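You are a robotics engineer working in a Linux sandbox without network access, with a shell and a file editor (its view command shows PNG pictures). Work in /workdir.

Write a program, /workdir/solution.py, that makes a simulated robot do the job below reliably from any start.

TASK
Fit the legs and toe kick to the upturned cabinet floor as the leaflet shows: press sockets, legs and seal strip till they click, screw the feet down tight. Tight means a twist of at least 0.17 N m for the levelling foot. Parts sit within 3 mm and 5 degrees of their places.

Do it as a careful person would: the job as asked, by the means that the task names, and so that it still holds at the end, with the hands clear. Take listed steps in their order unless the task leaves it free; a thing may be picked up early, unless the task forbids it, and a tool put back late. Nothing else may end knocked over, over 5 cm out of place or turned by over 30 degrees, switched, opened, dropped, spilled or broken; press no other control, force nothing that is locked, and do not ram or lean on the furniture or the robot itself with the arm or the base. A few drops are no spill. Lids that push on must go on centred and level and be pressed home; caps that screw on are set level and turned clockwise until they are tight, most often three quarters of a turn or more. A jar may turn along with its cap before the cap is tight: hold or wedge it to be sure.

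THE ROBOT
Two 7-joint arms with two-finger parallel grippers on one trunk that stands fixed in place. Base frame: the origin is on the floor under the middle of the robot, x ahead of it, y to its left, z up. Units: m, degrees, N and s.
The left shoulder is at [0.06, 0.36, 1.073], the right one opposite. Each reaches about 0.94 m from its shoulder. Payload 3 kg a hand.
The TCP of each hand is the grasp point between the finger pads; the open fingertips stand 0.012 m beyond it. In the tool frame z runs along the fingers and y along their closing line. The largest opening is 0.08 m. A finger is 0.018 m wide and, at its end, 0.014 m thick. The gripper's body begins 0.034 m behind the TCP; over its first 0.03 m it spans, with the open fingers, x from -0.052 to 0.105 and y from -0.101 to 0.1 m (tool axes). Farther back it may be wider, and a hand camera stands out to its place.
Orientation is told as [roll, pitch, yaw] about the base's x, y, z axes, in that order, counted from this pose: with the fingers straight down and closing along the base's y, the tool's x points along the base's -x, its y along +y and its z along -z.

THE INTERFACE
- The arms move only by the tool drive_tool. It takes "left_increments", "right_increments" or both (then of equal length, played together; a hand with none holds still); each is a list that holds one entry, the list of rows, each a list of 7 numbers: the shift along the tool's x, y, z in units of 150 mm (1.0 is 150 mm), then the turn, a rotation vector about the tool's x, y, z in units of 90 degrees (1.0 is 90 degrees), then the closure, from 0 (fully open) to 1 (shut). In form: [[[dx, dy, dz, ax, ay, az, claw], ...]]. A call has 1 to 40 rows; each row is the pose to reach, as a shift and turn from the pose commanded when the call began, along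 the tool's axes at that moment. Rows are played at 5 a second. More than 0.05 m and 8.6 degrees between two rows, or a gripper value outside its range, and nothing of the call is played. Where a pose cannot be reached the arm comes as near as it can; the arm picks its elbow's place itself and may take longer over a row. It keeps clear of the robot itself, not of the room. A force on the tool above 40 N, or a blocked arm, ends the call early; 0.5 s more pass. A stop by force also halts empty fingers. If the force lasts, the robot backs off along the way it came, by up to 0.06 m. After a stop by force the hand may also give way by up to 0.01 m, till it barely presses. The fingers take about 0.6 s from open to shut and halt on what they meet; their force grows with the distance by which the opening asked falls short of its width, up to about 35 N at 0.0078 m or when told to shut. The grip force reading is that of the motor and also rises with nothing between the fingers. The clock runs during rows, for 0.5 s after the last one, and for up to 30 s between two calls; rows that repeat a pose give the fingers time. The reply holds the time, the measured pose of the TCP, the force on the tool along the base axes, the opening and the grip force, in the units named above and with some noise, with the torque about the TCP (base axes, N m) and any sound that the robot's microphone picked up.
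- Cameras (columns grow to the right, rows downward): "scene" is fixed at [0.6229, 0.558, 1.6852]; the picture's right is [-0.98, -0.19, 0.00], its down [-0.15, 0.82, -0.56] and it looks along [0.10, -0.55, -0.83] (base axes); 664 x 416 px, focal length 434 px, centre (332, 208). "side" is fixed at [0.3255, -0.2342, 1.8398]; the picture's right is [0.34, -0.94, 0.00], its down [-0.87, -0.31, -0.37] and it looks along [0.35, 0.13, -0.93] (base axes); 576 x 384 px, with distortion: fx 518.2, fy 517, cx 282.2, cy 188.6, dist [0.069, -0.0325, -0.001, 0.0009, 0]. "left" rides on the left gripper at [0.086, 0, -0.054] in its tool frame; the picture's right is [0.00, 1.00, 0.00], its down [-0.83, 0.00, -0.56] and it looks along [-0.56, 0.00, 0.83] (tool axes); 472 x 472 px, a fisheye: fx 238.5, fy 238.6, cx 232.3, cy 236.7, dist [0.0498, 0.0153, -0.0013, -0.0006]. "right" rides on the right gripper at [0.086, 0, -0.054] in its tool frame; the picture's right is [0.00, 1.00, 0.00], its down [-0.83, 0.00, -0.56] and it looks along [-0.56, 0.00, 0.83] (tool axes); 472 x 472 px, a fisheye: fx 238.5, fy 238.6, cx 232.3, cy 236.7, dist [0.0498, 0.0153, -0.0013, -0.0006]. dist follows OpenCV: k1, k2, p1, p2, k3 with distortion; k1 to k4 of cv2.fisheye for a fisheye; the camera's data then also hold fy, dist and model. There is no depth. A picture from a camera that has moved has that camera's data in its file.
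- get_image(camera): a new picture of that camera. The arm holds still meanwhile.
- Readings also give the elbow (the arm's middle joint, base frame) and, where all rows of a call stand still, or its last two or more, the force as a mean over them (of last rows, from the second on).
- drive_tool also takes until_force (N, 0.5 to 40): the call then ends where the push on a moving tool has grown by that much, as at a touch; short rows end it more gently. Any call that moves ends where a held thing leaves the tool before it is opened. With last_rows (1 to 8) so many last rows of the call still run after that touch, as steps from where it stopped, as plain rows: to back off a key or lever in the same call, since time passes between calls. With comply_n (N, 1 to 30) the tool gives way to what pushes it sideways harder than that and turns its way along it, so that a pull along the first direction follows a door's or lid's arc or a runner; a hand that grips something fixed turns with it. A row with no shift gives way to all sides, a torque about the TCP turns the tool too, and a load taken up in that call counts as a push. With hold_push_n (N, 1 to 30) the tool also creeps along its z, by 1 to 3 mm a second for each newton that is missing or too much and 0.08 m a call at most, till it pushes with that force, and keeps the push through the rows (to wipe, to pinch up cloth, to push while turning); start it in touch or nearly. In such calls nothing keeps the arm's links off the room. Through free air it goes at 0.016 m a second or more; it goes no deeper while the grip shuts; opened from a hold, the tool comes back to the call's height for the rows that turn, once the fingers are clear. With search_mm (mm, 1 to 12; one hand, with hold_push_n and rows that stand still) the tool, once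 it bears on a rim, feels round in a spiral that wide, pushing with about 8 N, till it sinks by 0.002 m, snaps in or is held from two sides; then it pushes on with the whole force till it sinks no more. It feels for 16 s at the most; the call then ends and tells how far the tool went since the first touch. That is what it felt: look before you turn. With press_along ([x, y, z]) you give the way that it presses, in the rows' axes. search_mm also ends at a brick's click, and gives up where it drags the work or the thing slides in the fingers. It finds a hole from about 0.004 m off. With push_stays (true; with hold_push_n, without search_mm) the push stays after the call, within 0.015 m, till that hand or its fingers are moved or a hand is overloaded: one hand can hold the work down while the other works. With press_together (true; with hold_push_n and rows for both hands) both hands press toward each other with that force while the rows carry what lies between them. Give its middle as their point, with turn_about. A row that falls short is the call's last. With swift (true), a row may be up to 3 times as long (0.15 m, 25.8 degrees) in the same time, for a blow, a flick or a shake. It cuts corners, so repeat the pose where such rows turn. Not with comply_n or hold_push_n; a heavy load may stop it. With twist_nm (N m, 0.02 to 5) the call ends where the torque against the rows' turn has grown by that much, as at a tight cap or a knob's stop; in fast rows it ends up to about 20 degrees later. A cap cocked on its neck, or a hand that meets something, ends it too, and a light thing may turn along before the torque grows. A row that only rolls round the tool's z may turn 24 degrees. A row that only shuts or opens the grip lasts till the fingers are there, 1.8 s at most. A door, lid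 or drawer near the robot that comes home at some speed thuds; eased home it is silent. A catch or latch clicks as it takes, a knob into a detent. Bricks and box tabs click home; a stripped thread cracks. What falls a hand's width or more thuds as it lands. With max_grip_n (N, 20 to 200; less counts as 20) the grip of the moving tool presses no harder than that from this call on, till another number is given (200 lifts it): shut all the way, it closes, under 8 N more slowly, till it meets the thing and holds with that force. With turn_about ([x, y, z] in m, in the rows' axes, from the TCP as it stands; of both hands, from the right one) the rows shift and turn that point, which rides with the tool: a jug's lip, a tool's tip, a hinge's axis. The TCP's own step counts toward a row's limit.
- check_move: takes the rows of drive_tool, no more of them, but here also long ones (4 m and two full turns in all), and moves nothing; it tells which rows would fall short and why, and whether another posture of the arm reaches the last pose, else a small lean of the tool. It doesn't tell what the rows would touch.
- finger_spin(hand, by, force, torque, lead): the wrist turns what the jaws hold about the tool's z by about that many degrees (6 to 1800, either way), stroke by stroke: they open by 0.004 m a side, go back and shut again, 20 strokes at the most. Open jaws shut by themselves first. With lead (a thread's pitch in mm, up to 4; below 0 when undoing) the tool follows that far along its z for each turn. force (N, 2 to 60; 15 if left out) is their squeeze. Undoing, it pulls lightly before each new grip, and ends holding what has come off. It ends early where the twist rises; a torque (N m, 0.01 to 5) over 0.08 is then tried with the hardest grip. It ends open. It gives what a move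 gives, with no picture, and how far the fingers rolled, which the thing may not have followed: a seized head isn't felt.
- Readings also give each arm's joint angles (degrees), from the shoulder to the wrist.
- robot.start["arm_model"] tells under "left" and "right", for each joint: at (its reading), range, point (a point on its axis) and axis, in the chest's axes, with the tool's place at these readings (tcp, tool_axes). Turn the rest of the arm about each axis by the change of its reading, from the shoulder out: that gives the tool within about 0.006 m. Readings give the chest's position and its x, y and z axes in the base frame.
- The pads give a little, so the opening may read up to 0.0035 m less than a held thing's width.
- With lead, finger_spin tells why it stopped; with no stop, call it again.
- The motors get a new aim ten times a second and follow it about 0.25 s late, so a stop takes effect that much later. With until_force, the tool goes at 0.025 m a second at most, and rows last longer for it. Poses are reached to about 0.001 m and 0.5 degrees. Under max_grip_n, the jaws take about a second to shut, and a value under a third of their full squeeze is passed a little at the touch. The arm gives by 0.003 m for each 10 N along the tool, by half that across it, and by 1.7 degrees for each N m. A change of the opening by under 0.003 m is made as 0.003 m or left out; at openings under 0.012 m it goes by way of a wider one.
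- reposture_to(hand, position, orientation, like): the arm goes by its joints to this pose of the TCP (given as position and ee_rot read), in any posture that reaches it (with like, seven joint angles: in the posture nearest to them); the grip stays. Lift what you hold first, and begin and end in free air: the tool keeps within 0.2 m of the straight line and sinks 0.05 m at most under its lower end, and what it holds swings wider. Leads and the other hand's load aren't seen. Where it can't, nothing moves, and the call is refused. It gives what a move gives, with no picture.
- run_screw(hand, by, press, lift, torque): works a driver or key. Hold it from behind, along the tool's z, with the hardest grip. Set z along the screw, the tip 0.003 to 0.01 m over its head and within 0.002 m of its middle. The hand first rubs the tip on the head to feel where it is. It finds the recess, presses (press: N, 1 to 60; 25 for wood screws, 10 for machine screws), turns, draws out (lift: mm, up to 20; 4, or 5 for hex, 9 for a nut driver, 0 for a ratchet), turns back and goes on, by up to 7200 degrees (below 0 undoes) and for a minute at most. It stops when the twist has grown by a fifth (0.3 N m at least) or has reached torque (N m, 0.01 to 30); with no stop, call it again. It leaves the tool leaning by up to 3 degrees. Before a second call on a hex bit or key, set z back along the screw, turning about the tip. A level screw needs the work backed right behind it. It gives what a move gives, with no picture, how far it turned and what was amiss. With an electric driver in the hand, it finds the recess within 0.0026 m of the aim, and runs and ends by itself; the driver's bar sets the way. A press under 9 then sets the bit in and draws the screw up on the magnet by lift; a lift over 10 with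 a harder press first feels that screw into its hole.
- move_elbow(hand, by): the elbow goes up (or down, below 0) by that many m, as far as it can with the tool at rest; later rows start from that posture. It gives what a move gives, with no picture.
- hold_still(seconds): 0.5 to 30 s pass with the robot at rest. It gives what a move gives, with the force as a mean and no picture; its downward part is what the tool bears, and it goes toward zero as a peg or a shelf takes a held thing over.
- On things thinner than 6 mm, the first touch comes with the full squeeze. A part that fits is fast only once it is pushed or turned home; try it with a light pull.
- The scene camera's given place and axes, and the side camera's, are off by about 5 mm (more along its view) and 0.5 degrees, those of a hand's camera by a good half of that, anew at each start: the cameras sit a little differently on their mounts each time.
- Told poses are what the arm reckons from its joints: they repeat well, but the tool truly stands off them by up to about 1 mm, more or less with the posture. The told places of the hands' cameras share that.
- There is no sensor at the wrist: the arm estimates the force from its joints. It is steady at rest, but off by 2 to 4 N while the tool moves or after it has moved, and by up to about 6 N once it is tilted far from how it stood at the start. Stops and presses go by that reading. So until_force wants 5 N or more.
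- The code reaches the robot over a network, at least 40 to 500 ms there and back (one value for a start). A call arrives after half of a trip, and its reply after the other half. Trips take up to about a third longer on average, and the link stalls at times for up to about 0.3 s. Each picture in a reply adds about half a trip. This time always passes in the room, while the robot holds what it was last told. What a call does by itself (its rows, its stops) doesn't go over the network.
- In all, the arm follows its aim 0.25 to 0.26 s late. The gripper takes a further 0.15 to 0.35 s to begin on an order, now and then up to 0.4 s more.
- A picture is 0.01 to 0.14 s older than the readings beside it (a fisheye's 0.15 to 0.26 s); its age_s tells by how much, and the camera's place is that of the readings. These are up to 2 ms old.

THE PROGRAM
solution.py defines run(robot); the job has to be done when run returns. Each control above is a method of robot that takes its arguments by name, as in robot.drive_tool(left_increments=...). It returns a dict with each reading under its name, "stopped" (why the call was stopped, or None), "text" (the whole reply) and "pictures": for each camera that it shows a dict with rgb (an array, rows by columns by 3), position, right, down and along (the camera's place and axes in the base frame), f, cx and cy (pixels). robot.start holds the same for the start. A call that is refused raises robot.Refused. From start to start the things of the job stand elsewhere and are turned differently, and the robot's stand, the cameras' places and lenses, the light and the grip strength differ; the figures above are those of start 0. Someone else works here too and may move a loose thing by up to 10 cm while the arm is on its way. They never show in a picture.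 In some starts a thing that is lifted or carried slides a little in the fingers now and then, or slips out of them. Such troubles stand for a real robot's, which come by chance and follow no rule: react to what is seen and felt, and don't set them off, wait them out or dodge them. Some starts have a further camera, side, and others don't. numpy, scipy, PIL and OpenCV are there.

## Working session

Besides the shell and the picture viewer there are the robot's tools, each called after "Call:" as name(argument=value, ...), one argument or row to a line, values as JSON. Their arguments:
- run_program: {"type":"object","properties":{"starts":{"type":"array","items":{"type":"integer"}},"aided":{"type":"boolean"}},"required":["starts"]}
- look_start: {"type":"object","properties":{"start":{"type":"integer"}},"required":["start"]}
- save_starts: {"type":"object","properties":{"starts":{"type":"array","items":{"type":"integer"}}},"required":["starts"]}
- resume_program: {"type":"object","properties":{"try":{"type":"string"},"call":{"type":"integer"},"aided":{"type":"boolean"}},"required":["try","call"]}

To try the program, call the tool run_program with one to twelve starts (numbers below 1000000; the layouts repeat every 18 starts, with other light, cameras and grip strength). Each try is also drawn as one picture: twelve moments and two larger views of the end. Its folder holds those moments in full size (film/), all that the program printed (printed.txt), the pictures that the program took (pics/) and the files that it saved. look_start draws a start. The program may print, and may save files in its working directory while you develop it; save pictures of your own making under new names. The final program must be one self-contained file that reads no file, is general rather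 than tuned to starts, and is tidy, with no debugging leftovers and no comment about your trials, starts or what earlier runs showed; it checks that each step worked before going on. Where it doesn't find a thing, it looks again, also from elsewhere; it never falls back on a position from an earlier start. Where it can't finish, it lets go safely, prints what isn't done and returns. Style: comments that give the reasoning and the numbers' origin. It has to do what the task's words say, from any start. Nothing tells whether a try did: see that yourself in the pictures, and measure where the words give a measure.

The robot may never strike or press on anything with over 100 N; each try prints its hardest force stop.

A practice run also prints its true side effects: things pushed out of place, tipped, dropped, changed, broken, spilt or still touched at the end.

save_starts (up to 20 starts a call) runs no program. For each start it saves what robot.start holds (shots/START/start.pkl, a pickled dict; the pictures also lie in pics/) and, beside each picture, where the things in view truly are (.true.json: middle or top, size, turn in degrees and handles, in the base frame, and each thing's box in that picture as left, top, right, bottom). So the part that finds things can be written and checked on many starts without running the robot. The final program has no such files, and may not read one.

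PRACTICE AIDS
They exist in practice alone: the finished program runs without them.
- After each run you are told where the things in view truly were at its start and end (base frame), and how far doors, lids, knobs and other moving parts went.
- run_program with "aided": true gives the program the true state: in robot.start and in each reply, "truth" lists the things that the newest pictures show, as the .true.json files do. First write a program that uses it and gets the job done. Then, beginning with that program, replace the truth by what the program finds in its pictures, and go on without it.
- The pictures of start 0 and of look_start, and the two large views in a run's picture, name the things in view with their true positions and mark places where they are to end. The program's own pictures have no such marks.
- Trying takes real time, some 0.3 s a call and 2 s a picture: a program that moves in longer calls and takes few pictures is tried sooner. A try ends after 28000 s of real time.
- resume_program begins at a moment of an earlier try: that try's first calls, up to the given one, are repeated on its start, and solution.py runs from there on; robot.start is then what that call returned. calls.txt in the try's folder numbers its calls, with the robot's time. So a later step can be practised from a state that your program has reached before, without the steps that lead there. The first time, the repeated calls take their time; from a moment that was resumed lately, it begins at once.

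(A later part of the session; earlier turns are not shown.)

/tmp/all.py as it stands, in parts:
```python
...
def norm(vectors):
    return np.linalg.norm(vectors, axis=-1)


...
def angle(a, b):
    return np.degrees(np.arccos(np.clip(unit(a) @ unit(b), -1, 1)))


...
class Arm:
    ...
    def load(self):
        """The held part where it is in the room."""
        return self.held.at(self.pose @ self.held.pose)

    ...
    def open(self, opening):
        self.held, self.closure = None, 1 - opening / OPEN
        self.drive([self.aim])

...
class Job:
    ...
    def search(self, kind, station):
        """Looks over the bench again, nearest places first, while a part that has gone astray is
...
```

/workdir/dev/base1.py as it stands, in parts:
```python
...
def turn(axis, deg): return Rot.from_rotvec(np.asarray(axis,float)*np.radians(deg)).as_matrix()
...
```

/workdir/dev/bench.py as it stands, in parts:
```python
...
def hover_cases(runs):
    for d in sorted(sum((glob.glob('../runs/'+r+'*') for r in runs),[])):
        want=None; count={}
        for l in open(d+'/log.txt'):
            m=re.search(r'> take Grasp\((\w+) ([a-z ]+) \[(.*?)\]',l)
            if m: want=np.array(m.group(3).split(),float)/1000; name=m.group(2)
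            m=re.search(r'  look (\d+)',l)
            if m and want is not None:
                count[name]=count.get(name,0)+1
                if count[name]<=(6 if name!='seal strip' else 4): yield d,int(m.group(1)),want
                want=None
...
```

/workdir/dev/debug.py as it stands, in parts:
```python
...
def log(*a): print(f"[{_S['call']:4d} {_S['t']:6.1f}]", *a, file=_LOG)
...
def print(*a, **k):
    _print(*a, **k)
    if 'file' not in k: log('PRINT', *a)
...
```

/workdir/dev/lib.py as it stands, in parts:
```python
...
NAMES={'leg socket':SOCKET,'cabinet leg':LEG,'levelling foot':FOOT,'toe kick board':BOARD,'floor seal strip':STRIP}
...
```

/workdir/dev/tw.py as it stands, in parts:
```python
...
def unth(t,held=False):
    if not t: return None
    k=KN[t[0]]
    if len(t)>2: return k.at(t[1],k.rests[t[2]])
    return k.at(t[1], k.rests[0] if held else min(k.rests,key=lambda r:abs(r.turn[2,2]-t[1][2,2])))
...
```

```bash
cd /workdir/dev; cat src/60*
```

```text
# ---------------------------------------------------------------------------------------------
# The job.
# ---------------------------------------------------------------------------------------------
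# Where a hand stands to look the bench over, three views at a time: how far ahead of the panel's
# middle and aside of it, and the hand's yaw and pitch. The last round is for the panel itself.
ROUNDS = [((-0.03, 0.31, 0, 10), (0.13, 0.31, 0, 0), (0.07, 0.36, -75, 10)),
          ((-0.10, 0.22, 20, 15), (0.12, 0.37, -30, 5), (-0.02, 0.37, -110, 10)),
          ((-0.05, 0.07, 0, 10), (0.02, 0.10, -80, 10), (-0.10, 0.0, 25, 20))]


def aligned(thing, seat):
    """The least motion that takes the part to the seat, given its symmetry."""
    motion = shift(place(seat) - place(thing.pose)) @ swing(thing.pose[:3, 2], seat[:3, 2], place(thing.pose))
    if thing.kind.period:
        off = bearing((inverse(seat) @ motion @ thing.pose)[:, 0])
        motion = spin(seat[:3, 2], -wrap(off, thing.kind.period), place(seat)) @ motion
    return motion


class Job:
    def __init__(self, robot):
        readings = dict(robot.start)
        self.arms = self.left, self.right = [Arm(robot, readings, name) for name in ('left', 'right')]
        self.active = self.right    # the arm that last set out
        self.world = None
        self.first_views, self.first_things = [], []
        self.unseen = 0             # how many parts the last search left unfound
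        self.misses = 0             # failed attempts with the present hold on a part

    def partner(self, arm):
        return self.right if arm is self.left else self.left

    # ----- Getting about

    def route(self, arm, goal):
        """Up, across and down, as low as leaves 20 mm of room (else 8): what slips then falls least."""
        if self.world is None:
            return arm.move(goal)
        arm.snags.append(goal)      # till it has got there
        cloud, start = self.world.cloud(), arm.aim
        opening = arm.opening if arm.held else max(arm.opening, (1 - arm.closure) * OPEN)
        lowest = min(start[2, 3], goal[2, 3])
        for room, height, inward in itertools.product((0.02, 0.008), np.arange(lowest, 1.15, 0.015),
                                                      (0, 0.06, 0.12)):
            ends = [arm.within_reach(raised(pose, max(height - pose[2, 3], 0)), FULL_STRETCH)
                    for pose in (start, goal)]
            half = arm.path(ends[1:], start=ends[0])
            way = [ends[0], shift(-inward * X) @ half[len(half) // 2], ends[1]]
            across = arm.path(way, pace=0.02, start=ends[0])
            # Even unseen, no small part stands higher than 45 mm.
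            under = min((arm.held.at(pose @ arm.held.pose) if arm.held else hand(pose, opening)).heights()[0]
                        for pose in across)
            if (under > self.world.bench.height + 0.05 and max(map(arm.stretch, across)) < FULL_STRETCH + MM
                    and self.world.room(across, opening, cloud, arm.held, room, room) >= room):
                arm.move(*(pose for pose in way if apart(pose, start)[0] > MM), goal)
                return arm.snags.pop()
        raise Trouble(f'no free way for the {arm.name} arm')

    def park(self, arm):
        home = shift([0.60, 0.56, 1.02] if arm is self.left else [0.64, -0.43, 1.03]) @ tool(0)
        if apart(arm.pose, home)[0] > 0.01:
            self.route(arm, home)

    def travel(self, arm, goal):
        self.park(self.partner(arm))
        self.active = arm
        self.route(arm, goal)

    def look_from(self, arm, pose):
        self.travel(arm, arm.within_reach(pose, 0.69))
        return arm.look()

    # ----- Finding things

    def find_panel(self):
        """The panel's rough pose from its 16 peg holes, whose spacing also tells its height."""
        for x, y in ((0.51, -0.15), (0.58, 0.0), (0.58, -0.3), (0.45, -0.05)):
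            view = self.look_from(self.right, shift([x, y, 1.08]) @ tool(0))
            for below in (0.34, 0.36, 0.32, 0.38, 0.30, 0.40, 0.28):
                middle = np.array([x + 0.17, y, 1.08 - below])
                panel, count = match_panel(find_holes(view, middle, 0.3))
                if count >= 13:
                    return panel
        raise Trouble('the cabinet floor was not found')

    def calibrate_hand(self, arm, rough):
        """Finds how the camera sits on this hand, and returns the panel's pose as it sees it."""
        views = []
        for ahead, aside, yaw, pitch, distance in (
                (-0.01, -0.07, 0, 10, 0.26), (-0.01, 0.07, 0, 10, 0.26), (-0.01, 0.03, 50, 10, 0.22),
                (0.04, 0.03, -10, 0, 0.20), (-0.03, 0.02, -70, 10, 0.22), (-0.01, 0.03, -150, 15, 0.24)):
            point = apply(rough, [ahead, aside * arm.side, 0])
            views.append(self.look_from(arm, aimed(point, yaw * arm.side, pitch, distance)))
        found = calibrate(views, rough)
        if found:
            # Pictures leave 2 mm of doubt between the camera's height and the panel's: feel it.
            touch = shift(apply(found[1], [-0.08, 0.02 * arm.side, FINGERTIP])) @ tool(-45 * arm.side)
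            arm.closure = 1
            arm.move(raised(touch, 0.05), raised(touch, 0.012))
            touched = arm.feel(raised(touch, -0.012), force=5) > 3 * MM
            found = touched and calibrate(views, found[1], arm.pose[2, 3] - FINGERTIP)
            arm.move(raised(touch, 0.02))
            arm.closure = 0
            arm.move(raised(touch, 0.2))
        if not found:
            raise Trouble(f'the {arm.name} camera could not be set up on the peg holes')
        arm.mount, panel = found
        return panel

    def survey(self, arm, panel, stands):
        return [self.look_from(arm, shift(place(panel) + [ahead, aside * arm.side, 0.25])
                               @ tool(yaw * arm.side, pitch))
                for ahead, aside, yaw, pitch in stands]

    def collect(self, views, side, on_panel=False, as_delivered=False):
        """The lacking parts that the views show on that side of the bench, with their support."""
        world, bench = self.world, self.world.bench
        span = sorted(world.panel[1, 3] + side * np.array((-0.15, 0.2) if on_panel else (0.1, 0.6)))
        area = np.array([[bench.low[0], max(span[0], bench.low[1] - 0.02)], [bench.high[0], span[1]]])
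        grounds = [bench.height, world.panel[2, 3]] if on_panel else [bench.height]
        models = [kind.resting(rest, ground * Z) for kind in KINDS if world.lacking(kind) for ground in grounds
                  for rest in ([kind.rests[kind.delivered]] if as_delivered else kind.rests)]
        return find_parts(views, models, world.guesses() if on_panel else [], area, bench,
                          world.loose + world.fixtures())

    def adopt(self, found):
        """Takes the best finds for the lacking parts. One that lies in what was taken for clutter
        has to be a sure find, and the clutter is then mapped anew."""
        world = self.world
        for thing in sorted(found, key=found.get, reverse=True):
            cluttered = thing.gap(world.clutter, 1) <= 0
            on_leg = [station for station in range(4) if thing.kind is FOOT
                      and apart(thing.pose, world.seat(FOOT, station))[0] < 0.015]
            if on_leg:      # it may have caught the thread, and must not be lifted then
                world.note_fitted(FOOT, on_leg[0], FOOT.bears * MM)
            elif world.lacking(thing.kind) and (found[thing] > 0.75 or not cluttered):
                world.loose.append(thing)
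                if cluttered:
                    self.first_things.append(copy.copy(thing))
                    world.clutter = find_clutter(self.first_views, world.bench, self.first_things)

    def set_up(self):
        self.left.drift = np.zeros(3)
        panel = self.calibrate_hand(self.right, self.find_panel())
        views = {self.right: self.survey(self.right, panel, ROUNDS[0])}
        self.left.drift = place(self.calibrate_hand(self.left, panel)) - place(panel)
        views[self.left] = self.survey(self.left, panel, ROUNDS[0])
        self.first_views = views[self.left] + views[self.right]
        bench = Bench(panel, self.first_views)
        self.world = world = World(bench, find_leaflet(self.first_views, bench))
        self.adopt({thing: support for arm in self.arms
                    for thing, support in self.collect(views[arm], arm.side, as_delivered=True).items()})
        self.first_things = [copy.copy(thing) for thing in world.loose + world.fixtures()]
        world.clutter = find_clutter(self.first_views, bench, self.first_things)

    def search(self, kind, station):
        """Looks over the bench again, nearest places first, while a part that has gone astray is
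        not found or none of the kind is known."""
        world = self.world
        here = (place(self.active.pose) - place(world.panel))[1]
        rounds = sorted(itertools.product(self.arms, ROUNDS),
                        key=lambda entry: abs(entry[0].side * entry[1][0][1] - here)
                        + 0.2 * (entry[1] is ROUNDS[1]))
        for arm, stands in rounds:
            if sum(map(world.lacking, KINDS)) <= self.unseen and (
                    (kind, station) in world.fitted or any(thing.kind is kind for thing in world.loose)):
                break
            views = self.survey(arm, world.panel, stands)
            world.review(views)
            self.adopt(self.collect(views, arm.side, stands is ROUNDS[2]))
        self.unseen = sum(map(world.lacking, KINDS))

    # ----- Choosing how

    def onward(self, arm, held, station, cloud):
        """The cost of getting a held part to its seat without laying it down."""
        if angle(held.pose[:3, 2], -Z) < 40 and held.rest.width == held.kind.width:
            return self.world.seating(arm, held, station, cloud)[0]
        return 10 + self.world.passing(arm, self.partner(arm), held, station, cloud)[0]

    def choose_grasp(self, things, ways, station=..., limit=np.inf):
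        """The cheapest of the ways to take one of the things. If a station is given, the part has
        to get there without being laid down, and that counts too."""
        world, options, known, best = self.world, [], {}, None
        for thing, arm in itertools.product(things, self.arms):
            cloud = world.cloud(without=thing)
            for grasp in ways(arm, thing):
                upright = station is not ... and is_upright(thing)
                options.append((grasp.cost + (world.seating(arm, grasp.held, station)[0] if upright else 0),
                                grasp, cloud))
        for least, grasp, cloud in sorted(options, key=lambda option: option[0]):
            if least >= limit:
                break
            grasp.cost += world.hindrance(grasp, cloud)
            if grasp.cost < limit and station is not ...:
                # Grasps that hold the part alike, but for its symmetry, go on alike.
                pose, period = grasp.held.pose, grasp.thing.kind.period
                key = (grasp.arm, *pose[:3, 2].round(2), *place(pose).round(3),
                       period and round(bearing(pose[1, :3])) % period)
                if key not in known:
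                    known[key] = self.onward(grasp.arm, grasp.held, station, cloud)
                grasp.cost += known[key]
            if grasp.cost < limit:
                best, limit = grasp, grasp.cost
        return best

    def choose_laying(self, arm, station):
        """The way to set the held part down from which it can be taken on best."""
        world, kind = self.world, arm.held.kind
        near = place(world.panel) + ([0, 0, 0] if kind is SOCKET else [-0.03, 0.25 * arm.side, 0])
        best, limit = None, 100
        for count, way in enumerate(itertools.islice(world.layings(arm, arm.held, near), 0, 72, 3)):
            grasp = station is not ... and self.choose_grasp([way[1]], square_grasps, station, limit)
            if grasp:
                best, limit = way, grasp.cost
            elif best is None:
                best = way
            if limit < 25 + 5 * count:
                break
        if best is None:
            raise Trouble(f'no place to lay the {kind.name} down')
        return best

    # ----- Handling

    def check_hold(self, arm, view=None):
        """Measures how the part sits in the fingers. A leg held across shows this hand's camera
        little but its end, so that is left to the other hand's."""
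        if view or arm.held.kind is not LEG or abs(arm.held.pose[2, 2]) > 0.7:
            view = view or arm.look()
            others = [] if apart(view.hand.pose, arm.pose)[0] < MM else [hand(arm.pose, arm.opening)]
            load, support = fit_held(view, arm.load, arm.pose, others)
            if support > 0.5:
                arm.held = load.at(inverse(arm.pose) @ load.pose)

    def close_in(self, grasp):
        """From the hover pose to the part, and grips it."""
        arm = grasp.arm
        arm.snags.append(grasp.pose)
        if arm.feel(grasp.pose, pace=0.005, force=7) > 2 * MM:
            raise Trouble(f'the {arm.name} hand met something on its way to the {grasp.thing.kind.name}')
        arm.grip(grasp.held, square=grasp.square)
        arm.snags.pop()
        self.misses = 0 if grasp.square else 2
        if not grasp.square:    # the jaws have centred it, and if they shut to its width, turned it
            rest = arm.held.rest
            run = np.linspace(-1, 1, 41)[:, None, None] * rest.run
            points = apply(arm.held.pose, (rest.handles + run).reshape(-1, 3) * MM)
            motion = shift(-points[norm((points - PAD * Z) * [1, 0, 1]).argmin()] * Y)
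            if arm.opening / MM < rest.width + 2:
                lines = closing_lines(arm.held, 1 if rest.step == 15 else rest.step)
                motion = swing(lines[lines[:, 1].argmax()], Y, PAD * Z) @ motion
            arm.held = arm.held.at(motion @ arm.held.pose)

    def take(self, grasp):
        arm, thing, world = grasp.arm, grasp.thing, self.world
        arm.closure = 1 - grasp.opening / OPEN
        # A long part is looked at from higher up, so that an end of it shows.
        self.travel(arm, backed(grasp.pose, HOVER if thing.radius < 0.1 else 0.13))
        view = arm.look()
        others = [other for other in world.loose + world.fixtures() if other is not thing]
        measured, support = judge([view], thing, others)
        world.review([view])
        if support < 0.55:
            world.loose = [other for other in world.loose if other is not thing]
            arm.snags.append(grasp.pose)
            raise Trouble(f'the {thing.kind.name} is not where it was')
        thing.pose = measured.pose
        if world.hindrance(grasp, world.cloud(without=thing)) == np.inf:
            raise Trouble(f'there is less room round the {thing.kind.name} than it seemed')
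        arm.move(backed(grasp.pose, 0.045))
        world.loose = [other for other in world.loose if other is not thing]
        self.close_in(grasp)
        arm.move(raised(arm.aim, 0.035), pace=0.015)
        self.check_hold(arm)

    def let_go(self, arm):
        if arm.held:
            arm.open(min(arm.opening + PLAY, OPEN))
        arm.move(backed(arm.aim, HOVER), pace=0.02)

    def hand_over(self, giver, pose, grasp):
        taker = grasp.arm
        self.travel(giver, pose)
        taker.closure = 1 - grasp.opening / OPEN
        self.route(taker, backed(grasp.pose, 0.11))
        taker.move(backed(grasp.pose, 0.05))
        self.check_hold(giver, taker.look())
        grasp.thing.pose = inverse(aligned(giver.load, grasp.thing.pose)) @ grasp.thing.pose
        givers = hand(giver.pose, giver.opening + PLAY).skin(6 * MM)
        if hand(grasp.pose, grasp.opening).gap(givers, 0.01) < 2 * MM:
            raise Trouble(f'the {grasp.thing.kind.name} has slid in the {giver.name} hand')
        taker.move(backed(grasp.pose, 0.04))
        self.close_in(grasp)
        self.let_go(giver)
        self.park(giver)
        self.active = taker
        self.check_hold(taker)

    def lay_down(self, arm, station):
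        pose, laid = self.choose_laying(arm, station)
        self.travel(arm, raised(pose, 0.03))
        arm.feel(raised(pose, -8 * MM), force=5)
        self.world.loose.append(laid)
        self.let_go(arm)

    # ----- Fitting

    def sight_seat(self, view, kind, station, hidden_by):
        """The part's seat as this picture shows it. The same picture shows the held part, so the
        errors of arm and camera drop out."""
        world = self.world
        holes = [Thing(HOLE, world.panel @ shift(hole)) for number, hole in enumerate(HOLES)
                 if (SOCKET, number // 4) not in world.fitted]
        seat = world.seat(kind, station)
        fit = Fit([view], holes + world.assembly(), [2 * MM, 2 * MM, 0.5 * MM, 0, 0, 0.5],
                  shift(place(seat)), hidden_by + world.loose, windows=(3, 2, 1.2, 0.8))
        if fit.support < 0.4:       # a poor picture: the panel's last measure has to do
            return seat
        # The panel has 2 mm of play between its corner blocks; the bench keeps its height.
        world.bench.panel = raised(fit.motion @ world.panel, -fit.step[2])
        return fit.motion @ seat

    def set_on(self, arm, station, pose):
        """Lines the part up over its seat and lowers it till it bears. Returns the seated pose."""
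        kind = arm.held.kind
        above = (kind.entry + 12) * MM
        self.travel(arm, raised(pose, above))
        for _ in range(3):
            view = arm.look()
            self.check_hold(arm, view)
            pose = aligned(arm.load, self.sight_seat(view, kind, station, [arm.load])) @ arm.pose
            distance, turn = apart(arm.pose, raised(pose, above))
            if distance < 2.5 * MM and turn < 1.5:
                break
            arm.move(raised(pose, above))
        arm.heard = ''
        arm.feel(raised(pose, above - 8 * MM), raised(pose, -MM))
        if arm.pose[2, 3] - pose[2, 3] > (kind.bears + 2.5) * MM:       # caught on a rim: feel round
            arm.press([arm.aim] * 10, 10, search_mm=4)
        return pose

    def press_home(self, arm, pose):
        """Presses the part till it clicks. The strip does so only within 2 mm of its place, and
        nothing guides it lengthwise, so it is also tried a little to either side."""
        kind, lengthwise = arm.held.kind, arm.load.pose[:3, 0]
        for offset in (0, 1.5, -1.5, 3, -3, 4.5, -4.5) if kind is STRIP else (0,):
            if kind is STRIP and 'snap' not in arm.heard:
                slide = (place(pose) - place(arm.pose)) @ lengthwise + offset * MM
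                arm.drive([shift(slide * lengthwise + MM * Z) @ arm.pose] * 3)
            if 'snap' not in arm.heard:
                arm.press([arm.aim] * 10, 30)
            for _ in range(5):      # beyond 30 N, in steps of about 4 N up to the robot's own stop
                if 'snap' in arm.heard or arm.drive([shift(2.2 * MM * arm.downward()) @ arm.aim] * 3):
                    break
            arm.press([arm.aim] * 5, 2)
            if 'snap' in arm.heard:
                return
            if arm.pose[2, 3] - pose[2, 3] > (kind.bears + 3) * MM:
                break
        raise Trouble(f'the {kind.name} did not click')

    def stroke(self, arm, station, span):
        """Turns the gripped foot clockwise under a light push, as far as the hand has room, and
        lets go. Returns how high the foot then stands and the twist that it held against."""
        world, start, foot = self.world, arm.aim, arm.load
        axis, turned, stopped = place(foot.pose), 0, None
        while turned < span - 12 and not stopped:
            # 90 degrees a call, so that the push is taken up anew as the foot sinks.
            turns = np.linspace(turned, min(turned + 90, span - 12), 13)[1:]
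            level = raised(start, arm.pose[2, 3] - start[2, 3])
            stopped = arm.press([spin(Z, -turn, axis) @ level for turn in turns], 5, twist_nm=0.5)
            turned = turns[-1]
        # The wrist's own friction blurs its torque by 0.2 N m. So the pads are wound on till they
        # slip on a tight foot, and the twist is what the reading drops by as they let go.
        arm.drive([spin(Z, -turn, axis) @ arm.aim for turn in (3, 6, 9, 12, 12, 12)])
        proud = arm.load.pose[2, 3] - world.seat(FOOT, station)[2, 3]
        twist = arm.reading('wrist_torque')[2]
        arm.open(FOOT.width * MM + PLAY)
        world.note_fitted(FOOT, station, proud)
        return proud, twist - arm.reading('wrist_torque')[2]

    def screw_down(self, station):
        """Tightens a foot that stands on its leg, stroke by stroke, from the roomiest hold."""
        world = self.world
        foot = world.fitted.pop((FOOT, station))
        cloud = world.cloud()
        world.fitted[FOOT, station] = foot
        holds = [(arm, from_above(FOOT, 0, pitch)) for arm in self.arms for pitch in range(-30, 31, 5)]
        arm, held = min(holds, key=lambda hold: world.seating(*hold, station, cloud)[0]
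                        + 10 * (hold[0] is not self.active))
        _, start, span = world.seating(arm, held, station, cloud)
        if span == 0:
            raise Trouble('there is no room to turn the foot')
        axis, proud = place(world.seat(FOOT, station)), foot.pose[2, 3] - FOOT.seat * MM
        arm.closure = 1 - (FOOT.width * MM + PLAY) / OPEN
        # The thread's pitch is 3 mm, so three turns take the foot home; six are allowed.
        for _ in range(6 * 360 // (span - 12) + 1):
            ways = [spin(Z, -turn, axis) @ raised(start, proud + 4 * MM) for turn in np.arange(0, span + 1, 6.5)]
            nearest = min(range(len(ways)), key=lambda i: apart(ways[i], arm.aim)[1])
            if np.less(apart(ways[nearest], arm.aim), (8 * MM, 8)).all():
                arm.move(*ways[nearest::-1], raised(start, proud))      # back round the foot
            else:
                self.travel(arm, backed(raised(start, proud), HOVER))
                arm.feel(raised(start, proud), pace=0.005, force=7)
            # Under 25 N of grip the pads slip at about 0.5 N m, which spares the thread.
            del world.fitted[FOOT, station]     # till the jaws have found it there
            arm.grip(FOOT.at(inverse(arm.pose) @ raised(start, proud) @ held.pose), force=25)
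            proud, twist = self.stroke(arm, station, span)
            if twist > 0.26 and proud < 5 * MM:     # half as much again as the 0.17 N m asked for
                self.let_go(arm)
                return
        raise Trouble('the foot does not get tight')

    def install(self, arm, station, pose, span):
        kind = arm.held.kind
        pose = self.set_on(arm, station, pose)
        proud = arm.pose[2, 3] - pose[2, 3]
        if kind is FOOT:    # it is never lifted again: if it has caught the thread, the leg comes too
            self.stroke(arm, station, span)
            return
        if kind is not BOARD:
            self.press_home(arm, pose)
        elif proud > 5 * MM:        # its clips just slide down the legs
            raise Trouble('the toe kick does not go on')
        self.world.note_fitted(kind, station)
        self.world.done.add((kind, station))
        self.let_go(arm)

    def advance(self, kind, station):
        """Does the next step toward having a part of that kind home at the station."""
        world = self.world
        arm = next((arm for arm in self.arms if arm.held), None)
        if arm is None:
            self.search(kind, station)
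            if (kind, station) in world.fitted:
                self.screw_down(station)
                return world.done.add((kind, station))
            # What has fallen on the panel comes first: it may be in the way there.
            things = [thing for thing in world.loose if thing.kind is kind]
            things = [thing for thing in things if world.bench.on_panel(thing.centre)] or things
            grasp = (self.choose_grasp(things, square_grasps, station)
                     or self.choose_grasp(things, square_grasps) or self.choose_grasp(things, awkward_grasps))
            if grasp is None:
                self.unseen = 0
                raise Trouble(f'no {kind.name} is in sight and in reach')
            return self.take(grasp)
        cloud = world.cloud()
        if self.misses < 2:     # else a fresh hold is the likeliest cure
            cost, pose, span = world.seating(arm, arm.held, station, cloud)
            if cost < np.inf:
                return self.install(arm, station, pose, span)
            if angle(arm.held.pose[:3, 2], -Z) > 40 or arm.held.rest.width != kind.width:
                cost, pose, grasp = world.passing(arm, self.partner(arm), arm.held, station, cloud)
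                if cost < np.inf:
                    return self.hand_over(arm, pose, grasp)
        return self.lay_down(arm, station)

    def back_off(self):
        """Gets both hands clear of whatever they were at: the empty ones first."""
        self.misses += 1
        for arm in sorted(self.arms, key=lambda arm: arm.held is not None):
            with contextlib.suppress(Trouble):
                if arm.held:
                    arm.move(raised(arm.aim, 0.05))
                elif arm.pose[2, 3] < 1.0:
                    arm.open(min(max(arm.opening + 0.01, 0.035), OPEN))
                    arm.move(backed(arm.aim, 0.05))

    def persist(self, step, finished, attempts):
        """Repeats the step till the condition holds, backing off from whatever goes wrong."""
        for _ in range(attempts):
            try:
                step()
            except Trouble as trouble:
                print(f'Trouble: {trouble}.')
                self.back_off()
            if finished():
                return True
        return False

    def work(self):
        if self.persist(self.set_up, lambda: self.world, 3):
            for step in STEPS:
                if not self.persist(lambda: self.advance(*step), lambda: step in self.world.done, 20):
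                    break

    def leave(self):
        """Puts down what is still held, takes the hands clear, and tells what is not done."""
        for arm in self.arms:
            if arm.held:
                self.persist(lambda: self.lay_down(arm, ...), lambda: not arm.held, 3)
            self.persist(lambda: self.park(arm), lambda: arm.pose[2, 3] > 1.0, 3)
        undone = [kind.name for kind, station in STEPS
                  if not self.world or (kind, station) not in self.world.done]
        print('Not done: ' + ', '.join(undone) + '.' if undone else 'All parts are fitted.')


def run(robot):
    job = Job(robot)
    try:
        job.work()
    finally:
        job.leave()
```

```bash
cd /workdir/dev; cat debug.py drop.py tw.py st.py t11.py B; ls /workdir /workdir/runs 2>/dev/null | head -60
```

```text
# ======================= development only =======================
import pickle, time, traceback, sys, os
np.set_printoptions(precision=2, suppress=True, linewidth=200)
_LOG = open('log.txt', 'w', buffering=1); _S = {'call': 0, 'pic': 0, 'job': None, 'truth': None, 't': 0, 'depth': 0}
def log(*a): print(f"[{_S['call']:4d} {_S['t']:6.1f}]", *a, file=_LOG)
_print = print
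def print(*a, **k):
    _print(*a, **k)
    if 'file' not in k: log('PRINT', *a)
def _pp(T):
    l, y = lean_and_yaw(T); return f"{place(T)*1000} lean {l[:2]} yaw {y:.1f}"
class _Robot:
    def __init__(s, r): s.r = r; s.start = r.start; s.Refused = r.Refused
    def __getattr__(s, name):
        def f(**k):
            r = getattr(s.r, name)(**k); _S['call'] += 1; _S['t'] = r.get('time_s', _S['t'])
            if r.get('truth'): _S['truth'] = r['truth']
            h = 'left' if 'left_increments' in k or k.get('hand') == 'left' else 'right'
            if name != 'get_image' and h + '_position' in r:
                n = len(k[h + '_increments'][0]) if h + '_increments' in k else 0
                o = {a: b for a, b in k.items() if 'increments' not in a and a != 'press_along'}
                extra = {a: b for a, b in r.items() if not a.startswith(('left', 'right', 'chest', 'time', 'text', 'stopped', 'pictures', 'truth'))}
                log('    .', h[0], name if name != 'drive_tool' else n, o or '', np.array(r[h + '_position']) * 1000, r[h + '_ee_rot'], 'F', r[h + '_force'], 'T', r[h + '_wrist_torque'], 'o', r[h + '_opening'], r[h + '_finger_force'], 'J', np.array(r[h + '_joint angles']).round().astype(int), 'Ey', round(r[h + '_elbow'][1], 2), 'sw', round(np.degrees(np.arcsin(np.prod(np.sin(np.radians(r[h + '_joint angles'][1:3])))))), extra or '', ('STOP ' + r['stopped'][:110]) if r['stopped'] else '')
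            return r
        return f
_K = {k.name: k for k in KINDS}
_th = lambda t: t and (t.kind.name, t.pose, t.kind.rests.index(t.rest))
_unth = lambda t: t and _K[t[0]].at(t[1], _K[t[0]].rests[t[2]])
_look = Arm.look
def _newlook(self):
    v = _look(self); picture = self.readings['pictures'][self.name]; v.n = _S['pic']; _S['pic'] += 1
    w = _S['job'].world
    th = _th
    pickle.dump(dict(pic={k: x for k, x in picture.items()}, mount=self.mount, pose=self.pose, opening=self.opening, drift=self.drift, truth=_S['truth'], held=self.held and th(self.held), name=self.name, call=_S['call'],
                     loose=w and [th(t) for t in w.loose], fitted=w and [th(t) for t in w.assembly()], panel=w and w.panel), open(f'v{v.n:03d}.pkl', 'wb'))
    note = ''
    for a in _S['job'].arms:
        if a.held and _S['truth']:
            L = a.load; c = [t for t in _S['truth'] if t['name'].split()[-1] in L.kind.name + ' board' and norm(np.array(t['centre']) - L.centre) < 0.04 and ('board' not in t['name'] or L.kind is BOARD)]
            if c:
                t = min(c, key=lambda t: norm(np.array(t['centre']) - L.centre)); e = (np.array(t['centre']) - L.centre) @ a.pose[:3, :3] * 1000
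                note += f" HELD {a.name[0]} {L.kind.name} err(tool) {e.round(1)} tilt {t['tilt']} vs {angle(L.pose[:3,2], Z):.0f} yaw {wrap(t['yaw'] - bearing(L.pose[:,0]), 90):.0f}"
    log('  look', v.n, self.name, note); return v
Arm.look = _newlook
_fit = Fit.__init__
def _newfit(self, views, things, doubt, axes, *a, **k):
    _fit(self, views, things, doubt, axes, *a, **k)
    who = sys._getframe(1).f_code.co_name
    if who not in ("fit_resting", "find_leaflet", "fitted", "<genexpr>"):
        log('  fit', who, [v.n for v in views], len(things), 'step', self.step * [1e3, 1e3, 1e3, 1, 1, 1], 'spread', self.spread * [1e3, 1e3, 1e3, 1, 1, 1], f'seen {self.seen:.2f} sup {self.support:.2f}')
Fit.__init__ = _newfit
def _short(x):
    if isinstance(x, Arm): return x.name
    if isinstance(x, Kind): return x.name
    if isinstance(x, Grasp): return f'Grasp({x.arm.name} {_short(x.thing)} {"" if x.square else "AWKWARD "}{_pp(x.pose)} cost {x.cost:.0f})'
    if isinstance(x, np.ndarray) and x.shape == (4, 4): return _pp(x)
    if isinstance(x, (int, float, str, type(None))): return str(x)
    if isinstance(x, Thing): return f'{x.kind and x.kind.name}{x.kind.rests.index(x.rest) or ""}@{(x.centre*1000).round(1)}'
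    return type(x).__name__
def _trace(cls, name, after=None):
    f = getattr(cls, name)
    def g(self, *a, **k):
        t = time.process_time(); log('>', name, *map(_short, a))
        r = f(self, *a, **k); dt = time.process_time() - t
        if r is not None or after or dt > 3: log('<', name, _short(r), f'{dt:.1f}s', after(self, *a) if after else '')
        return r
    setattr(cls, name, g)
def _dump(job, *a):
    w = job.world
    pickle.dump(dict(low=w.bench.low, high=w.bench.high, panel=w.panel, leaflet=w.leaflet.pose, clutter=w.clutter, loose=[_th(t) for t in w.loose], mounts=[a.mount for a in job.arms], drift=job.left.drift), open('world.pkl', 'wb'))
    return f'panel {place(w.panel)*1000} {bearing(w.panel[:,0]):.2f} drift {job.left.drift*1000} bench {w.bench.low} {w.bench.high} clutter {len(w.clutter)} ' + ' | '.join(_short(t) for t in w.loose)
for _n in TRACE: 
    if hasattr(Job, _n): _trace(Job, _n, {'set_up': _dump, 'set_on': lambda j, arm, *a: f'z {arm.pose[2,3]*1000:.1f}'}.get(_n))
_fh = fit_held
def fit_held(view, load, tool, others=()):
    r, s = _fh(view, load, tool, others)
    log('  hold', view.n, load.kind.name, 'moved', ((r.centre - load.centre) @ tool[:3, :3] * 1000).round(1), f'{angle(r.pose[:3,2], load.pose[:3,2]):.1f} sup {s:.2f}'); return r, s
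_adopt = Job.adopt
def _newadopt(self, found):
    log('  found', ' | '.join(f'{_short(t)} {s:.2f}' for t, s in found.items())); _adopt(self, found)
Job.adopt = _newadopt
_stroke = Job.stroke
def _newstroke(self, arm, station, span):
    p, t = _stroke(self, arm, station, span); log(f'  stroke {span} proud {p*1000:.1f} twist {t:.2f}'); return p, t
Job.stroke = _newstroke
_K = {k.name: k for k in KINDS}
def _state(job):
    w = job.world; th = _th
    return dict(bench=dict(vars(w.bench)), leaflet=w.leaflet.pose, clutter=w.clutter, loose=[th(t) for t in w.loose], fitted={(k.name, st): t.pose for (k, st), t in w.fitted.items()},
                arms=[dict(mount=a.mount, drift=a.drift, held=th(a.held), pinch=a.pinch, aim=a.aim, closure=a.closure) for a in job.arms], done=[(k.name, st) for k, st in w.done], active=job.active.name, unseen=job.unseen, first_things=[_th(t) for t in job.first_things if t.kind], pic=_S['pic'], call=_S['call'])
def _restore(job, d):
    th = _unth
    b = Bench.__new__(Bench); vars(b).update(d['bench']); w = job.world = World(b, Thing(LEAFLET, d['leaflet']))
    w.clutter = d['clutter']; w.loose = [th(t) for t in d['loose']]; w.fitted = {(_K[k], st): _K[k].at(p) for (k, st), p in d['fitted'].items()}
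    for a, e in zip(job.arms, d['arms']): vars(a).update(e); a.held = th(e['held'])
    w.done = {(_K[k], st) for k, st in d['done']}; job.active = getattr(job, d['active']); job.unseen = d['unseen']; _S['pic'] = d['pic']; _S['call'] = d['call']
_advance = Job.advance
def _newadvance(self, kind, station):
    pickle.dump(_state(self), open(f"s{_S['call']}.pkl", 'wb')); log('ADVANCE', kind.name, station); return _advance(self, kind, station)
Job.advance = _newadvance
_init = Job.__init__
def _newinit(self, robot): _S['job'] = self; _init(self, robot)
Job.__init__ = _newinit
_run = run
def run(robot):
    t = time.process_time()
    try: _run(_Robot(robot))
    except Exception:
        log(traceback.format_exc()); _print(traceback.format_exc()[-600:])
    log('END cpu', time.process_time() - t)


# development only: lets parts fall in mid carry, to exercise the recovery
_D = {'rng': None, 'n': {}}
_RATE = {'socket': 0.02, 'leg': 0.011, 'toe kick': 0.04, 'foot': 0.03, 'seal strip': 0.05}
_drive = Arm.drive
def _newdrive(self, poses, **options):
    if _D['rng'] is None:
        _D['rng'] = np.random.default_rng([SALT, int(abs(self.robot.start['right_position'][0] * 1e4 + self.robot.start['left_position'][1] * 3e4))])
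    both = all(a.held for a in _S['job'].arms)
    if self.held and not options and sys._getframe(1).f_code.co_name == 'move' and not both:
        name = self.held.kind.name
        hits = np.flatnonzero(_D['rng'].random(len(poses)) < _RATE[name])
        if len(hits) and _D['n'].get(name, 0) < 2:
            _D['n'][name] = _D['n'].get(name, 0) + 1
            held, self.held = self.held, None
            _drive(self, poses[:hits[0] + 1])
            log('DROP', name, (held.at(self.pose @ held.pose).centre * 1000).round(), f'tilt {angle((self.pose @ held.pose)[:3,2], Z):.0f}')
            self.closure = 1 - min(self.pinch + 0.012, OPEN) / OPEN; _drive(self, [self.aim] * 3)
            self.closure = 1; _drive(self, [self.aim] * 2)
            self.held = held
            return _drive(self, [self.aim])
    return _drive(self, poses, **options)
Arm.drive = _newdrive
from lib import *
KN={k.name:k for k in KINDS}
def unth(t,held=False):
    if not t: return None
    k=KN[t[0]]
    if len(t)>2: return k.at(t[1],k.rests[t[2]])
    return k.at(t[1], k.rests[0] if held else min(k.rests,key=lambda r:abs(r.turn[2,2]-t[1][2,2])))
def load_world(d):
    w=pickle.load(open(d+'/world.pkl','rb'))
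    b=Bench.__new__(Bench); b.panel=w['panel']; b.height=b.panel[2,3]-0.018; b.low,b.high=w['low'],w['high']
    W=World(b,Thing(LEAFLET,w['leaflet'])); W.clutter=w['clutter']; W.loose=[unth(t) for t in w['loose']]
    return W
def vload(d,n):
    r=pickle.load(open(f'{d}/v{n:03d}.pkl','rb')); v=View(r['pic'],r['mount'],r['pose'],r['opening']); v.r=r
    mk=lambda L:[unth(t) for t in L or []]
    v.loose,v.fitted=mk(r['loose']),mk(r['fitted']); v.held=r['held'] and unth(r['held'],True).at(r['pose']@r['held'][1])
    return v
def plot_world(W,out='/workdir/v/a.png'):
    im=np.full((620,1250,3),255,np.uint8)
    f=lambda p:(int((0.65-p[1])*1000),int((1.08-p[0])*1000))
    c=W.cloud(); c=c[np.argsort(c[:,2])]
    for p in c: cv2.circle(im,f(p),2,tuple(int(x) for x in cv2.applyColorMap(np.uint8([[min(255,max(0,(p[2]-0.72)*2500))]]),cv2.COLORMAP_JET)[0,0]),-1)
    for p in W.clutter: cv2.circle(im,f(p),1,(0,0,0),-1)
    cv2.rectangle(im,f(W.bench.low),f(W.bench.high),(0,0,0)); cv2.imwrite(out,im)
from tw import *
class FakeRobot:
    Refused=RuntimeError
    def __init__(s):
        s.start={'chest position':[0,0,1.0731]}
        for n in ('left','right'): s.start.update({n+'_position':np.array([0.6,0.56 if n=='left' else -0.43,1.02]),n+'_ee_rot':[0,0,0],n+'_opening':0.08})
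def load_job(run,call):
    d=pickle.load(open(glob.glob(f'../runs/{run}*/s{call}.pkl')[0],'rb')); job=Job(FakeRobot())
    th=unth
    b=Bench.__new__(Bench); vars(b).update(d['bench']); w=job.world=World(b,Thing(LEAFLET,d['leaflet']))
    w.clutter=d['clutter']; w.loose=[th(t) for t in d['loose']]; w.fitted={(KN[k],st):KN[k].at(p) for (k,st),p in d['fitted'].items()}
    w.done={(KN[k],st) for k,st in d['done']}
    for a,e in zip(job.arms,d['arms']):
        vars(a).update(e); a.held=th(e['held'],True)
        a.readings[a.name+'_position']=place(a.aim)+a.drift; a.readings[a.name+'_ee_rot']=Rotation.from_matrix(a.aim[:3,:3]@DOWN[:3,:3]).as_euler('xyz',degrees=True); a.readings[a.name+'_opening']=a.pinch if a.held else (1-a.closure)*OPEN
    job.active=getattr(job,d['active']); return job
def pp(T):
    l,y=lean_and_yaw(T); return f"{place(T)*1000} lean {l[:2]} yaw {y:.1f}"
from tw import *
d=glob.glob('../runs/'+sys.argv[1]+'*')[0]; ims=[]
crop=int(os.environ.get('CROP',400)); sc=float(os.environ.get('SC',2))
for n in map(int,sys.argv[3:]):
    v=vload(d,n); th=([v.held] if v.held else []) if os.environ.get('HELD','1')=='1' else []
    if os.environ.get('ALL'): th+=v.loose+v.fitted
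    ims.append(label(draw(v,th,sc,crop=crop if not os.environ.get('ALL') else None,gamma=float(os.environ.get('G',0.5))),str(n)))
montage(ims,int(sys.argv[2]))
#!/bin/bash
# brief log
./L "$@" | grep -v "ADVANCE\|> choose\|> take\|> install\|> set_on\|sight_seat\|press_home\|back_off\|set_up" | sed 's/  */ /g' | cut -c1-${W:-170}
/workdir:
__pycache__
dev
pics
runs
shots
solution.py
start0
summ.py
v

/workdir/runs:
002_start2
003_start2
004_start0
005_start0
005_start15
005_start16
005_start30
005_start5
005_start8
006_start0
007_start0
008_start0
009_start0
010_start0
011_start0
012_start0
013_start0
014_start0
015_start0
016_start0
017_start0
018_start0
019_start0
020_start0
021_start0
022_start0
024_start4
024_start7
025_start4
026_start0
026_start1
027_start0
027_start2
027_start3
027_start5
027_start6
027_start7
028_start10
028_start11
028_start12
028_start13
028_start14
028_start15
028_start16
028_start17
028_start5
028_start7
028_start8
```

```bash
cd /workdir/dev; cat lib.py L t36.py; for s in 23 24 25 26 27 28 29 21 19; do echo == $s; grep -n "DROP" ../runs/029_start$s/log.txt | cut -c1-90; done
```

```text
import glob,pickle,os,sys
def load(upto='99'):
    src=''.join(open(f).read() for f in sorted(glob.glob('/workdir/dev/src/*.py')) if os.path.basename(f)[:2]<=upto)
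    g={'__name__':'__main__'}; open('/tmp/all.py','w').write(src); exec(compile(src,'/tmp/all.py','exec'),g); return g
globals().update({k:v for k,v in load(os.environ.get('UPTO','99')).items() if not k.startswith('__')})
np.set_printoptions(precision=2,suppress=True,linewidth=170)
def oldview(f,mount=np.zeros(6)):
    pic,p,R,o,t=pickle.load(open(f,'rb')); T=shift(p); T[:3,:3]=R
    return View(pic,mount,T,o)
NAMES={'leg socket':SOCKET,'cabinet leg':LEG,'levelling foot':FOOT,'toe kick board':BOARD,'floor seal strip':STRIP}
def from_truth(t):
    k=NAMES.get(t['name'])
    if k is None: return None
    x,y,z=t['centre']
    return k.resting(k.rests[k.delivered],np.array([x,y,0.72]),t['yaw'])
def draw(view,things,scale=2,others=(),crop=None,gamma=0.6,colour=(0,0,255)):
    im=cv2.resize((255*(view.rgb[...,::-1]/255.)**gamma).astype(np.uint8),None,fx=scale,fy=scale,interpolation=cv2.INTER_CUBIC)
    P=[]
    for t in things:
        p,o=t.outline(view.eye,max(norm(t.centre-view.eye)/240*2.5,0.0005)); p=p[view.shows(p,[x for x in (*things,*others) if x is not t])]
        for u in view.pixels(p): cv2.circle(im,tuple(np.round(((u+0.5)*scale-0.5)*16).astype(int)),12,colour,-1,cv2.LINE_AA,4); P.append(u)
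    if crop and P:
        c=((np.min(P,0)+np.max(P,0))/2*scale).astype(int)
        im=cv2.getRectSubPix(im,(crop,crop),tuple(c.astype(float)))
    return cv2.rotate(im,cv2.ROTATE_180)
def montage(ims,cols,out='/workdir/v/a.png'):
    ims=list(ims)
    while len(ims)%cols: ims.append(ims[0]*0)
    cv2.imwrite(out,np.vstack([np.hstack(ims[i:i+cols]) for i in range(0,len(ims),cols)]))
def label(im,text):
    im=np.ascontiguousarray(im); cv2.putText(im,text,(4,16),0,0.5,(0,255,255),1,cv2.LINE_AA); return im
import json
NOM=np.eye(4); NOM[:3,:3]=np.array([[0,1,0],[-0.8253,0,-0.5648],[-0.5648,0,0.8253]]).T; NOM[:3,3]=[0.086,0,-0.054]
def pngview(f,mount,opening):
    pic=json.load(open(f[:-4]+'.json')); pic['rgb']=cv2.imread(f)[...,::-1].copy()
    C=shift(pic['position']); C[:3,:3]=np.array([pic['right'],pic['down'],pic['along']]).T
    return View(pic,mount,C@inverse(NOM),opening)
#!/bin/bash
# L rundir [from] [to] : log without the calls
grep -v "^\[.*\]     \. \|survey\|genexpr\|   look [0-9]* [a-z]* $\|choose_grasp list" /workdir/runs/$1*/log.txt | awk -v a=${2:-0} -v b=${3:-99999} '{s=substr($0,2,4)+0; if(substr($0,1,1)!="[" || (s>=a && s<=b)) print}' | cut -c1-${W:-200}
# each drop: where it was let go, where it truly came to lie, and what the search made of it
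from tw import *
import re
for d in sorted(sum((glob.glob('../runs/'+r+'*') for r in sys.argv[1:]),[])):
    V=[pickle.load(open(f,'rb')) for f in sorted(glob.glob(d+'/v*.pkl'))[19:]]
    V0=[pickle.load(open(f,'rb')) for f in sorted(glob.glob(d+'/v*.pkl'))[:19]]
    L=[l for l in open(d+'/log.txt') if not l.startswith('[') or l[14:19]!='    .']
    drop=None
    for i,l in enumerate(L):
        m=re.search(r'^\[ *(\d+).*DROP (.*)',l)
        if m: drop=m.group(2)
        m=re.search(r'^\[ *(\d+).*PRINT Trouble: the ([a-z ]+) slipped',l)
        if not m: continue
        c=int(m.group(1)); k=KN[m.group(2)]
        old=[(t['name'],np.array(t['centre'])) for r in V0+V if r['call']<c for t in r['truth'] or []]
        new=[]
        for r in [r for r in V if r['call']>c][:6]:
            for t in r['truth'] or []:
                p=np.array(t['centre'])
                if not any(n==t['name'] and norm(p-q)<0.01 for n,q in old) and t['name'] in NAMES and not (r['held'] and p[2]>0.76 and norm(p-place(r['pose']))<0.06):
                    old.append((t['name'],p)); new.append(f"{t['name'].split()[-1]}{(p*1000).round().astype(int)}t{t['tilt']}")
        f=[re.sub(r' +',' ',x[21:]).strip() for x in L[i:i+60] if '  found' in x or 'PRINT' in x or '> take' in x][1:]
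        f=list(itertools.takewhile(lambda x:not x.startswith(('Grasp','Troub')),f))
        print(d[-7:],c,drop or 'NATURAL '+k.name,'->',*new,'| rounds',len(f),[x[:70] for x in f if x]); drop=None
== 23
123:[  99  182.9] DROP socket [673. 196. 751.] tilt 0
203:[ 148  264.2] DROP socket [ 741. -108.  821.] tilt 1
299:[ 215  398.1] DROP leg [744. -71. 864.] tilt 35
562:[ 400  754.5] DROP leg [706. 113. 747.] tilt 90
621:[ 443  828.0] DROP toe kick [ 789. -482.  772.] tilt 0
634:[ 450  841.6] DROP toe kick [ 731. -289.  887.] tilt 0
== 24
115:[  90  174.9] DROP socket [667. 161. 801.] tilt 0
237:[ 164  322.9] DROP socket [708. 266. 800.] tilt 0
520:[ 363  709.9] DROP leg [726. -94. 852.] tilt 25
613:[ 429  839.0] DROP leg [659.  45. 818.] tilt 81
761:[ 533 1045.8] DROP toe kick [631. -86. 866.] tilt 0
1083:[ 770 1594.1] DROP foot [ 754. -279.  748.] tilt 0
1317:[ 949 1987.4] DROP foot [675. -36. 893.] tilt 3
== 25
197:[ 145  301.3] DROP socket [ 644. -182.  786.] tilt 0
== 26
90:[  78  139.2] DROP socket [701. 274. 776.] tilt 0
126:[ 100  180.1] DROP socket [692. 221. 801.] tilt 0
== 27
96:[  80  148.7] DROP socket [772.   9. 771.] tilt 0
474:[ 335  618.0] DROP leg [ 648. -164.  836.] tilt 6
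566:[ 398  737.8] DROP toe kick [ 641. -135.  885.] tilt 0
== 28
162:[ 122  226.7] DROP socket [642.  10. 786.] tilt 0
316:[ 227  429.4] DROP leg [577. 346. 759.] tilt 90
355:[ 254  489.7] DROP leg [688. -26. 869.] tilt 66
605:[ 424  811.0] DROP toe kick [ 666. -268.  885.] tilt 1
== 29
558:[ 383  725.6] DROP toe kick [630. -85. 885.] tilt 0
600:[ 411  790.6] DROP toe kick [631. -83. 848.] tilt 1
== 21
97:[  81  164.6] DROP socket [713.  94. 800.] tilt 0
162:[ 124  261.6] DROP socket [690.  80. 763.] tilt 0
586:[ 403  844.0] DROP foot [ 767. -278.  861.] tilt 0
718:[ 505 1074.5] DROP foot [ 579. -275.  747.] tilt 0
== 19
238:[ 180  469.8] DROP socket [668.  35. 801.] tilt 0
280:[ 208  539.3] DROP socket [668.  35. 800.] tilt 0
449:[ 326  767.3] DROP leg [740.  85. 840.] tilt 71
644:[ 458 1074.7] DROP leg [720. 193. 817.] tilt 59
759:[ 533 1228.6] DROP foot [ 750. -203.  861.] tilt 0
923:[ 648 1538.6] DROP foot [760. -24. 861.] tilt 0
```

```bash
cd /workdir/dev; cat > t40.py <<'EOF'
# list the search rounds: views, lacking parts in sight (truth), and what was found
from tw import *
import re
def rounds(d):
    out=[]; cur=None
    for l in open(d+'/log.txt'):
        if '> survey' in l: cur=[]
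        m=re.search(r'  look (\d+) ',l)
        if m and cur is not None: cur.append(int(m.group(1)))
        if '  found' in l and cur is not None:
            if len(cur)==3 and cur[0]>18: out.append((cur,re.sub(r' +',' ',l[21:]).strip()))
            cur=None
    return out
def strays(d,ns):
    R=[pickle.load(open(f'{d}/v{n:03d}.pkl','rb')) for n in ns]
    known=[unth(t) for t in R[0]['loose']+R[0]['fitted']]
    S={}
    for r in R:
        for t in r['truth'] or []:
            k=NAMES.get(t['name'])
            if k and t['centre'][2]>0.7 and not any(x.kind is k and norm(x.centre-t['centre'])<0.022 for x in known):
                S.setdefault((k.name,*np.round(np.array(t['centre'])*200).astype(int)),[]).append(t)
    return [v[0] for v in S.values() if len(v)>=2]
if __name__=='__main__':
    cases=[]
    for d in sorted(glob.glob('../runs/02[6-9]*')):
        seen={}
        for ns,f in rounds(d):
            for t in strays(d,ns):
                key=(t['name'],*np.round(np.array(t['centre'])*100).astype(int))
                seen.setdefault(key,[]).append((ns,t,f))
        for key,L in seen.items():
            t=L[0][1]; k=NAMES[t['name']]
            tilts=[angle(r.turn[:3,2],Z) for r in k.rests]
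            odd=min(abs(t['tilt']-x) for x in tilts)>5
            cases.append((d,t,[x[0] for x in L],odd))
            if odd: print(d[-11:],k.name,(np.array(t['centre'])*1000).round(),t['tilt'],[x[0][0] for x in L][:8],len(L))
    pickle.dump(cases,open('cases.pkl','wb')); print(len(cases))
EOF
python3 t40.py
```

```text
/027_start7 leg [ 540. -383.  739.] 84 [56] 1
/027_start7 foot [ 589. -373.  745.] 84 [56] 1
029_start23 toe kick [ 736. -292.  782.] 68 [66, 69, 72, 75, 78, 81, 84, 87] 108
029_start24 toe kick [631. -85. 792.] 13 [87, 90, 93, 96, 99, 102, 105, 108] 12
029_start24 foot [823. -58. 750.] 140 [134, 137, 140, 143, 146, 149, 157, 160] 8
029_start26 socket [704. 393. 747.] 28 [25, 32, 43, 46, 49, 53, 57, 61] 9
029_start26 socket [705. 395. 747.] 28 [69, 73, 77, 81, 85, 89, 93, 97] 15
029_start27 toe kick [ 624. -178.  765.] 28 [65, 68, 71, 74, 77, 80, 83, 86] 108
029_start29 toe kick [629. -84. 800.] 16 [68, 71, 74, 77, 80, 83, 86, 89] 96
85
```

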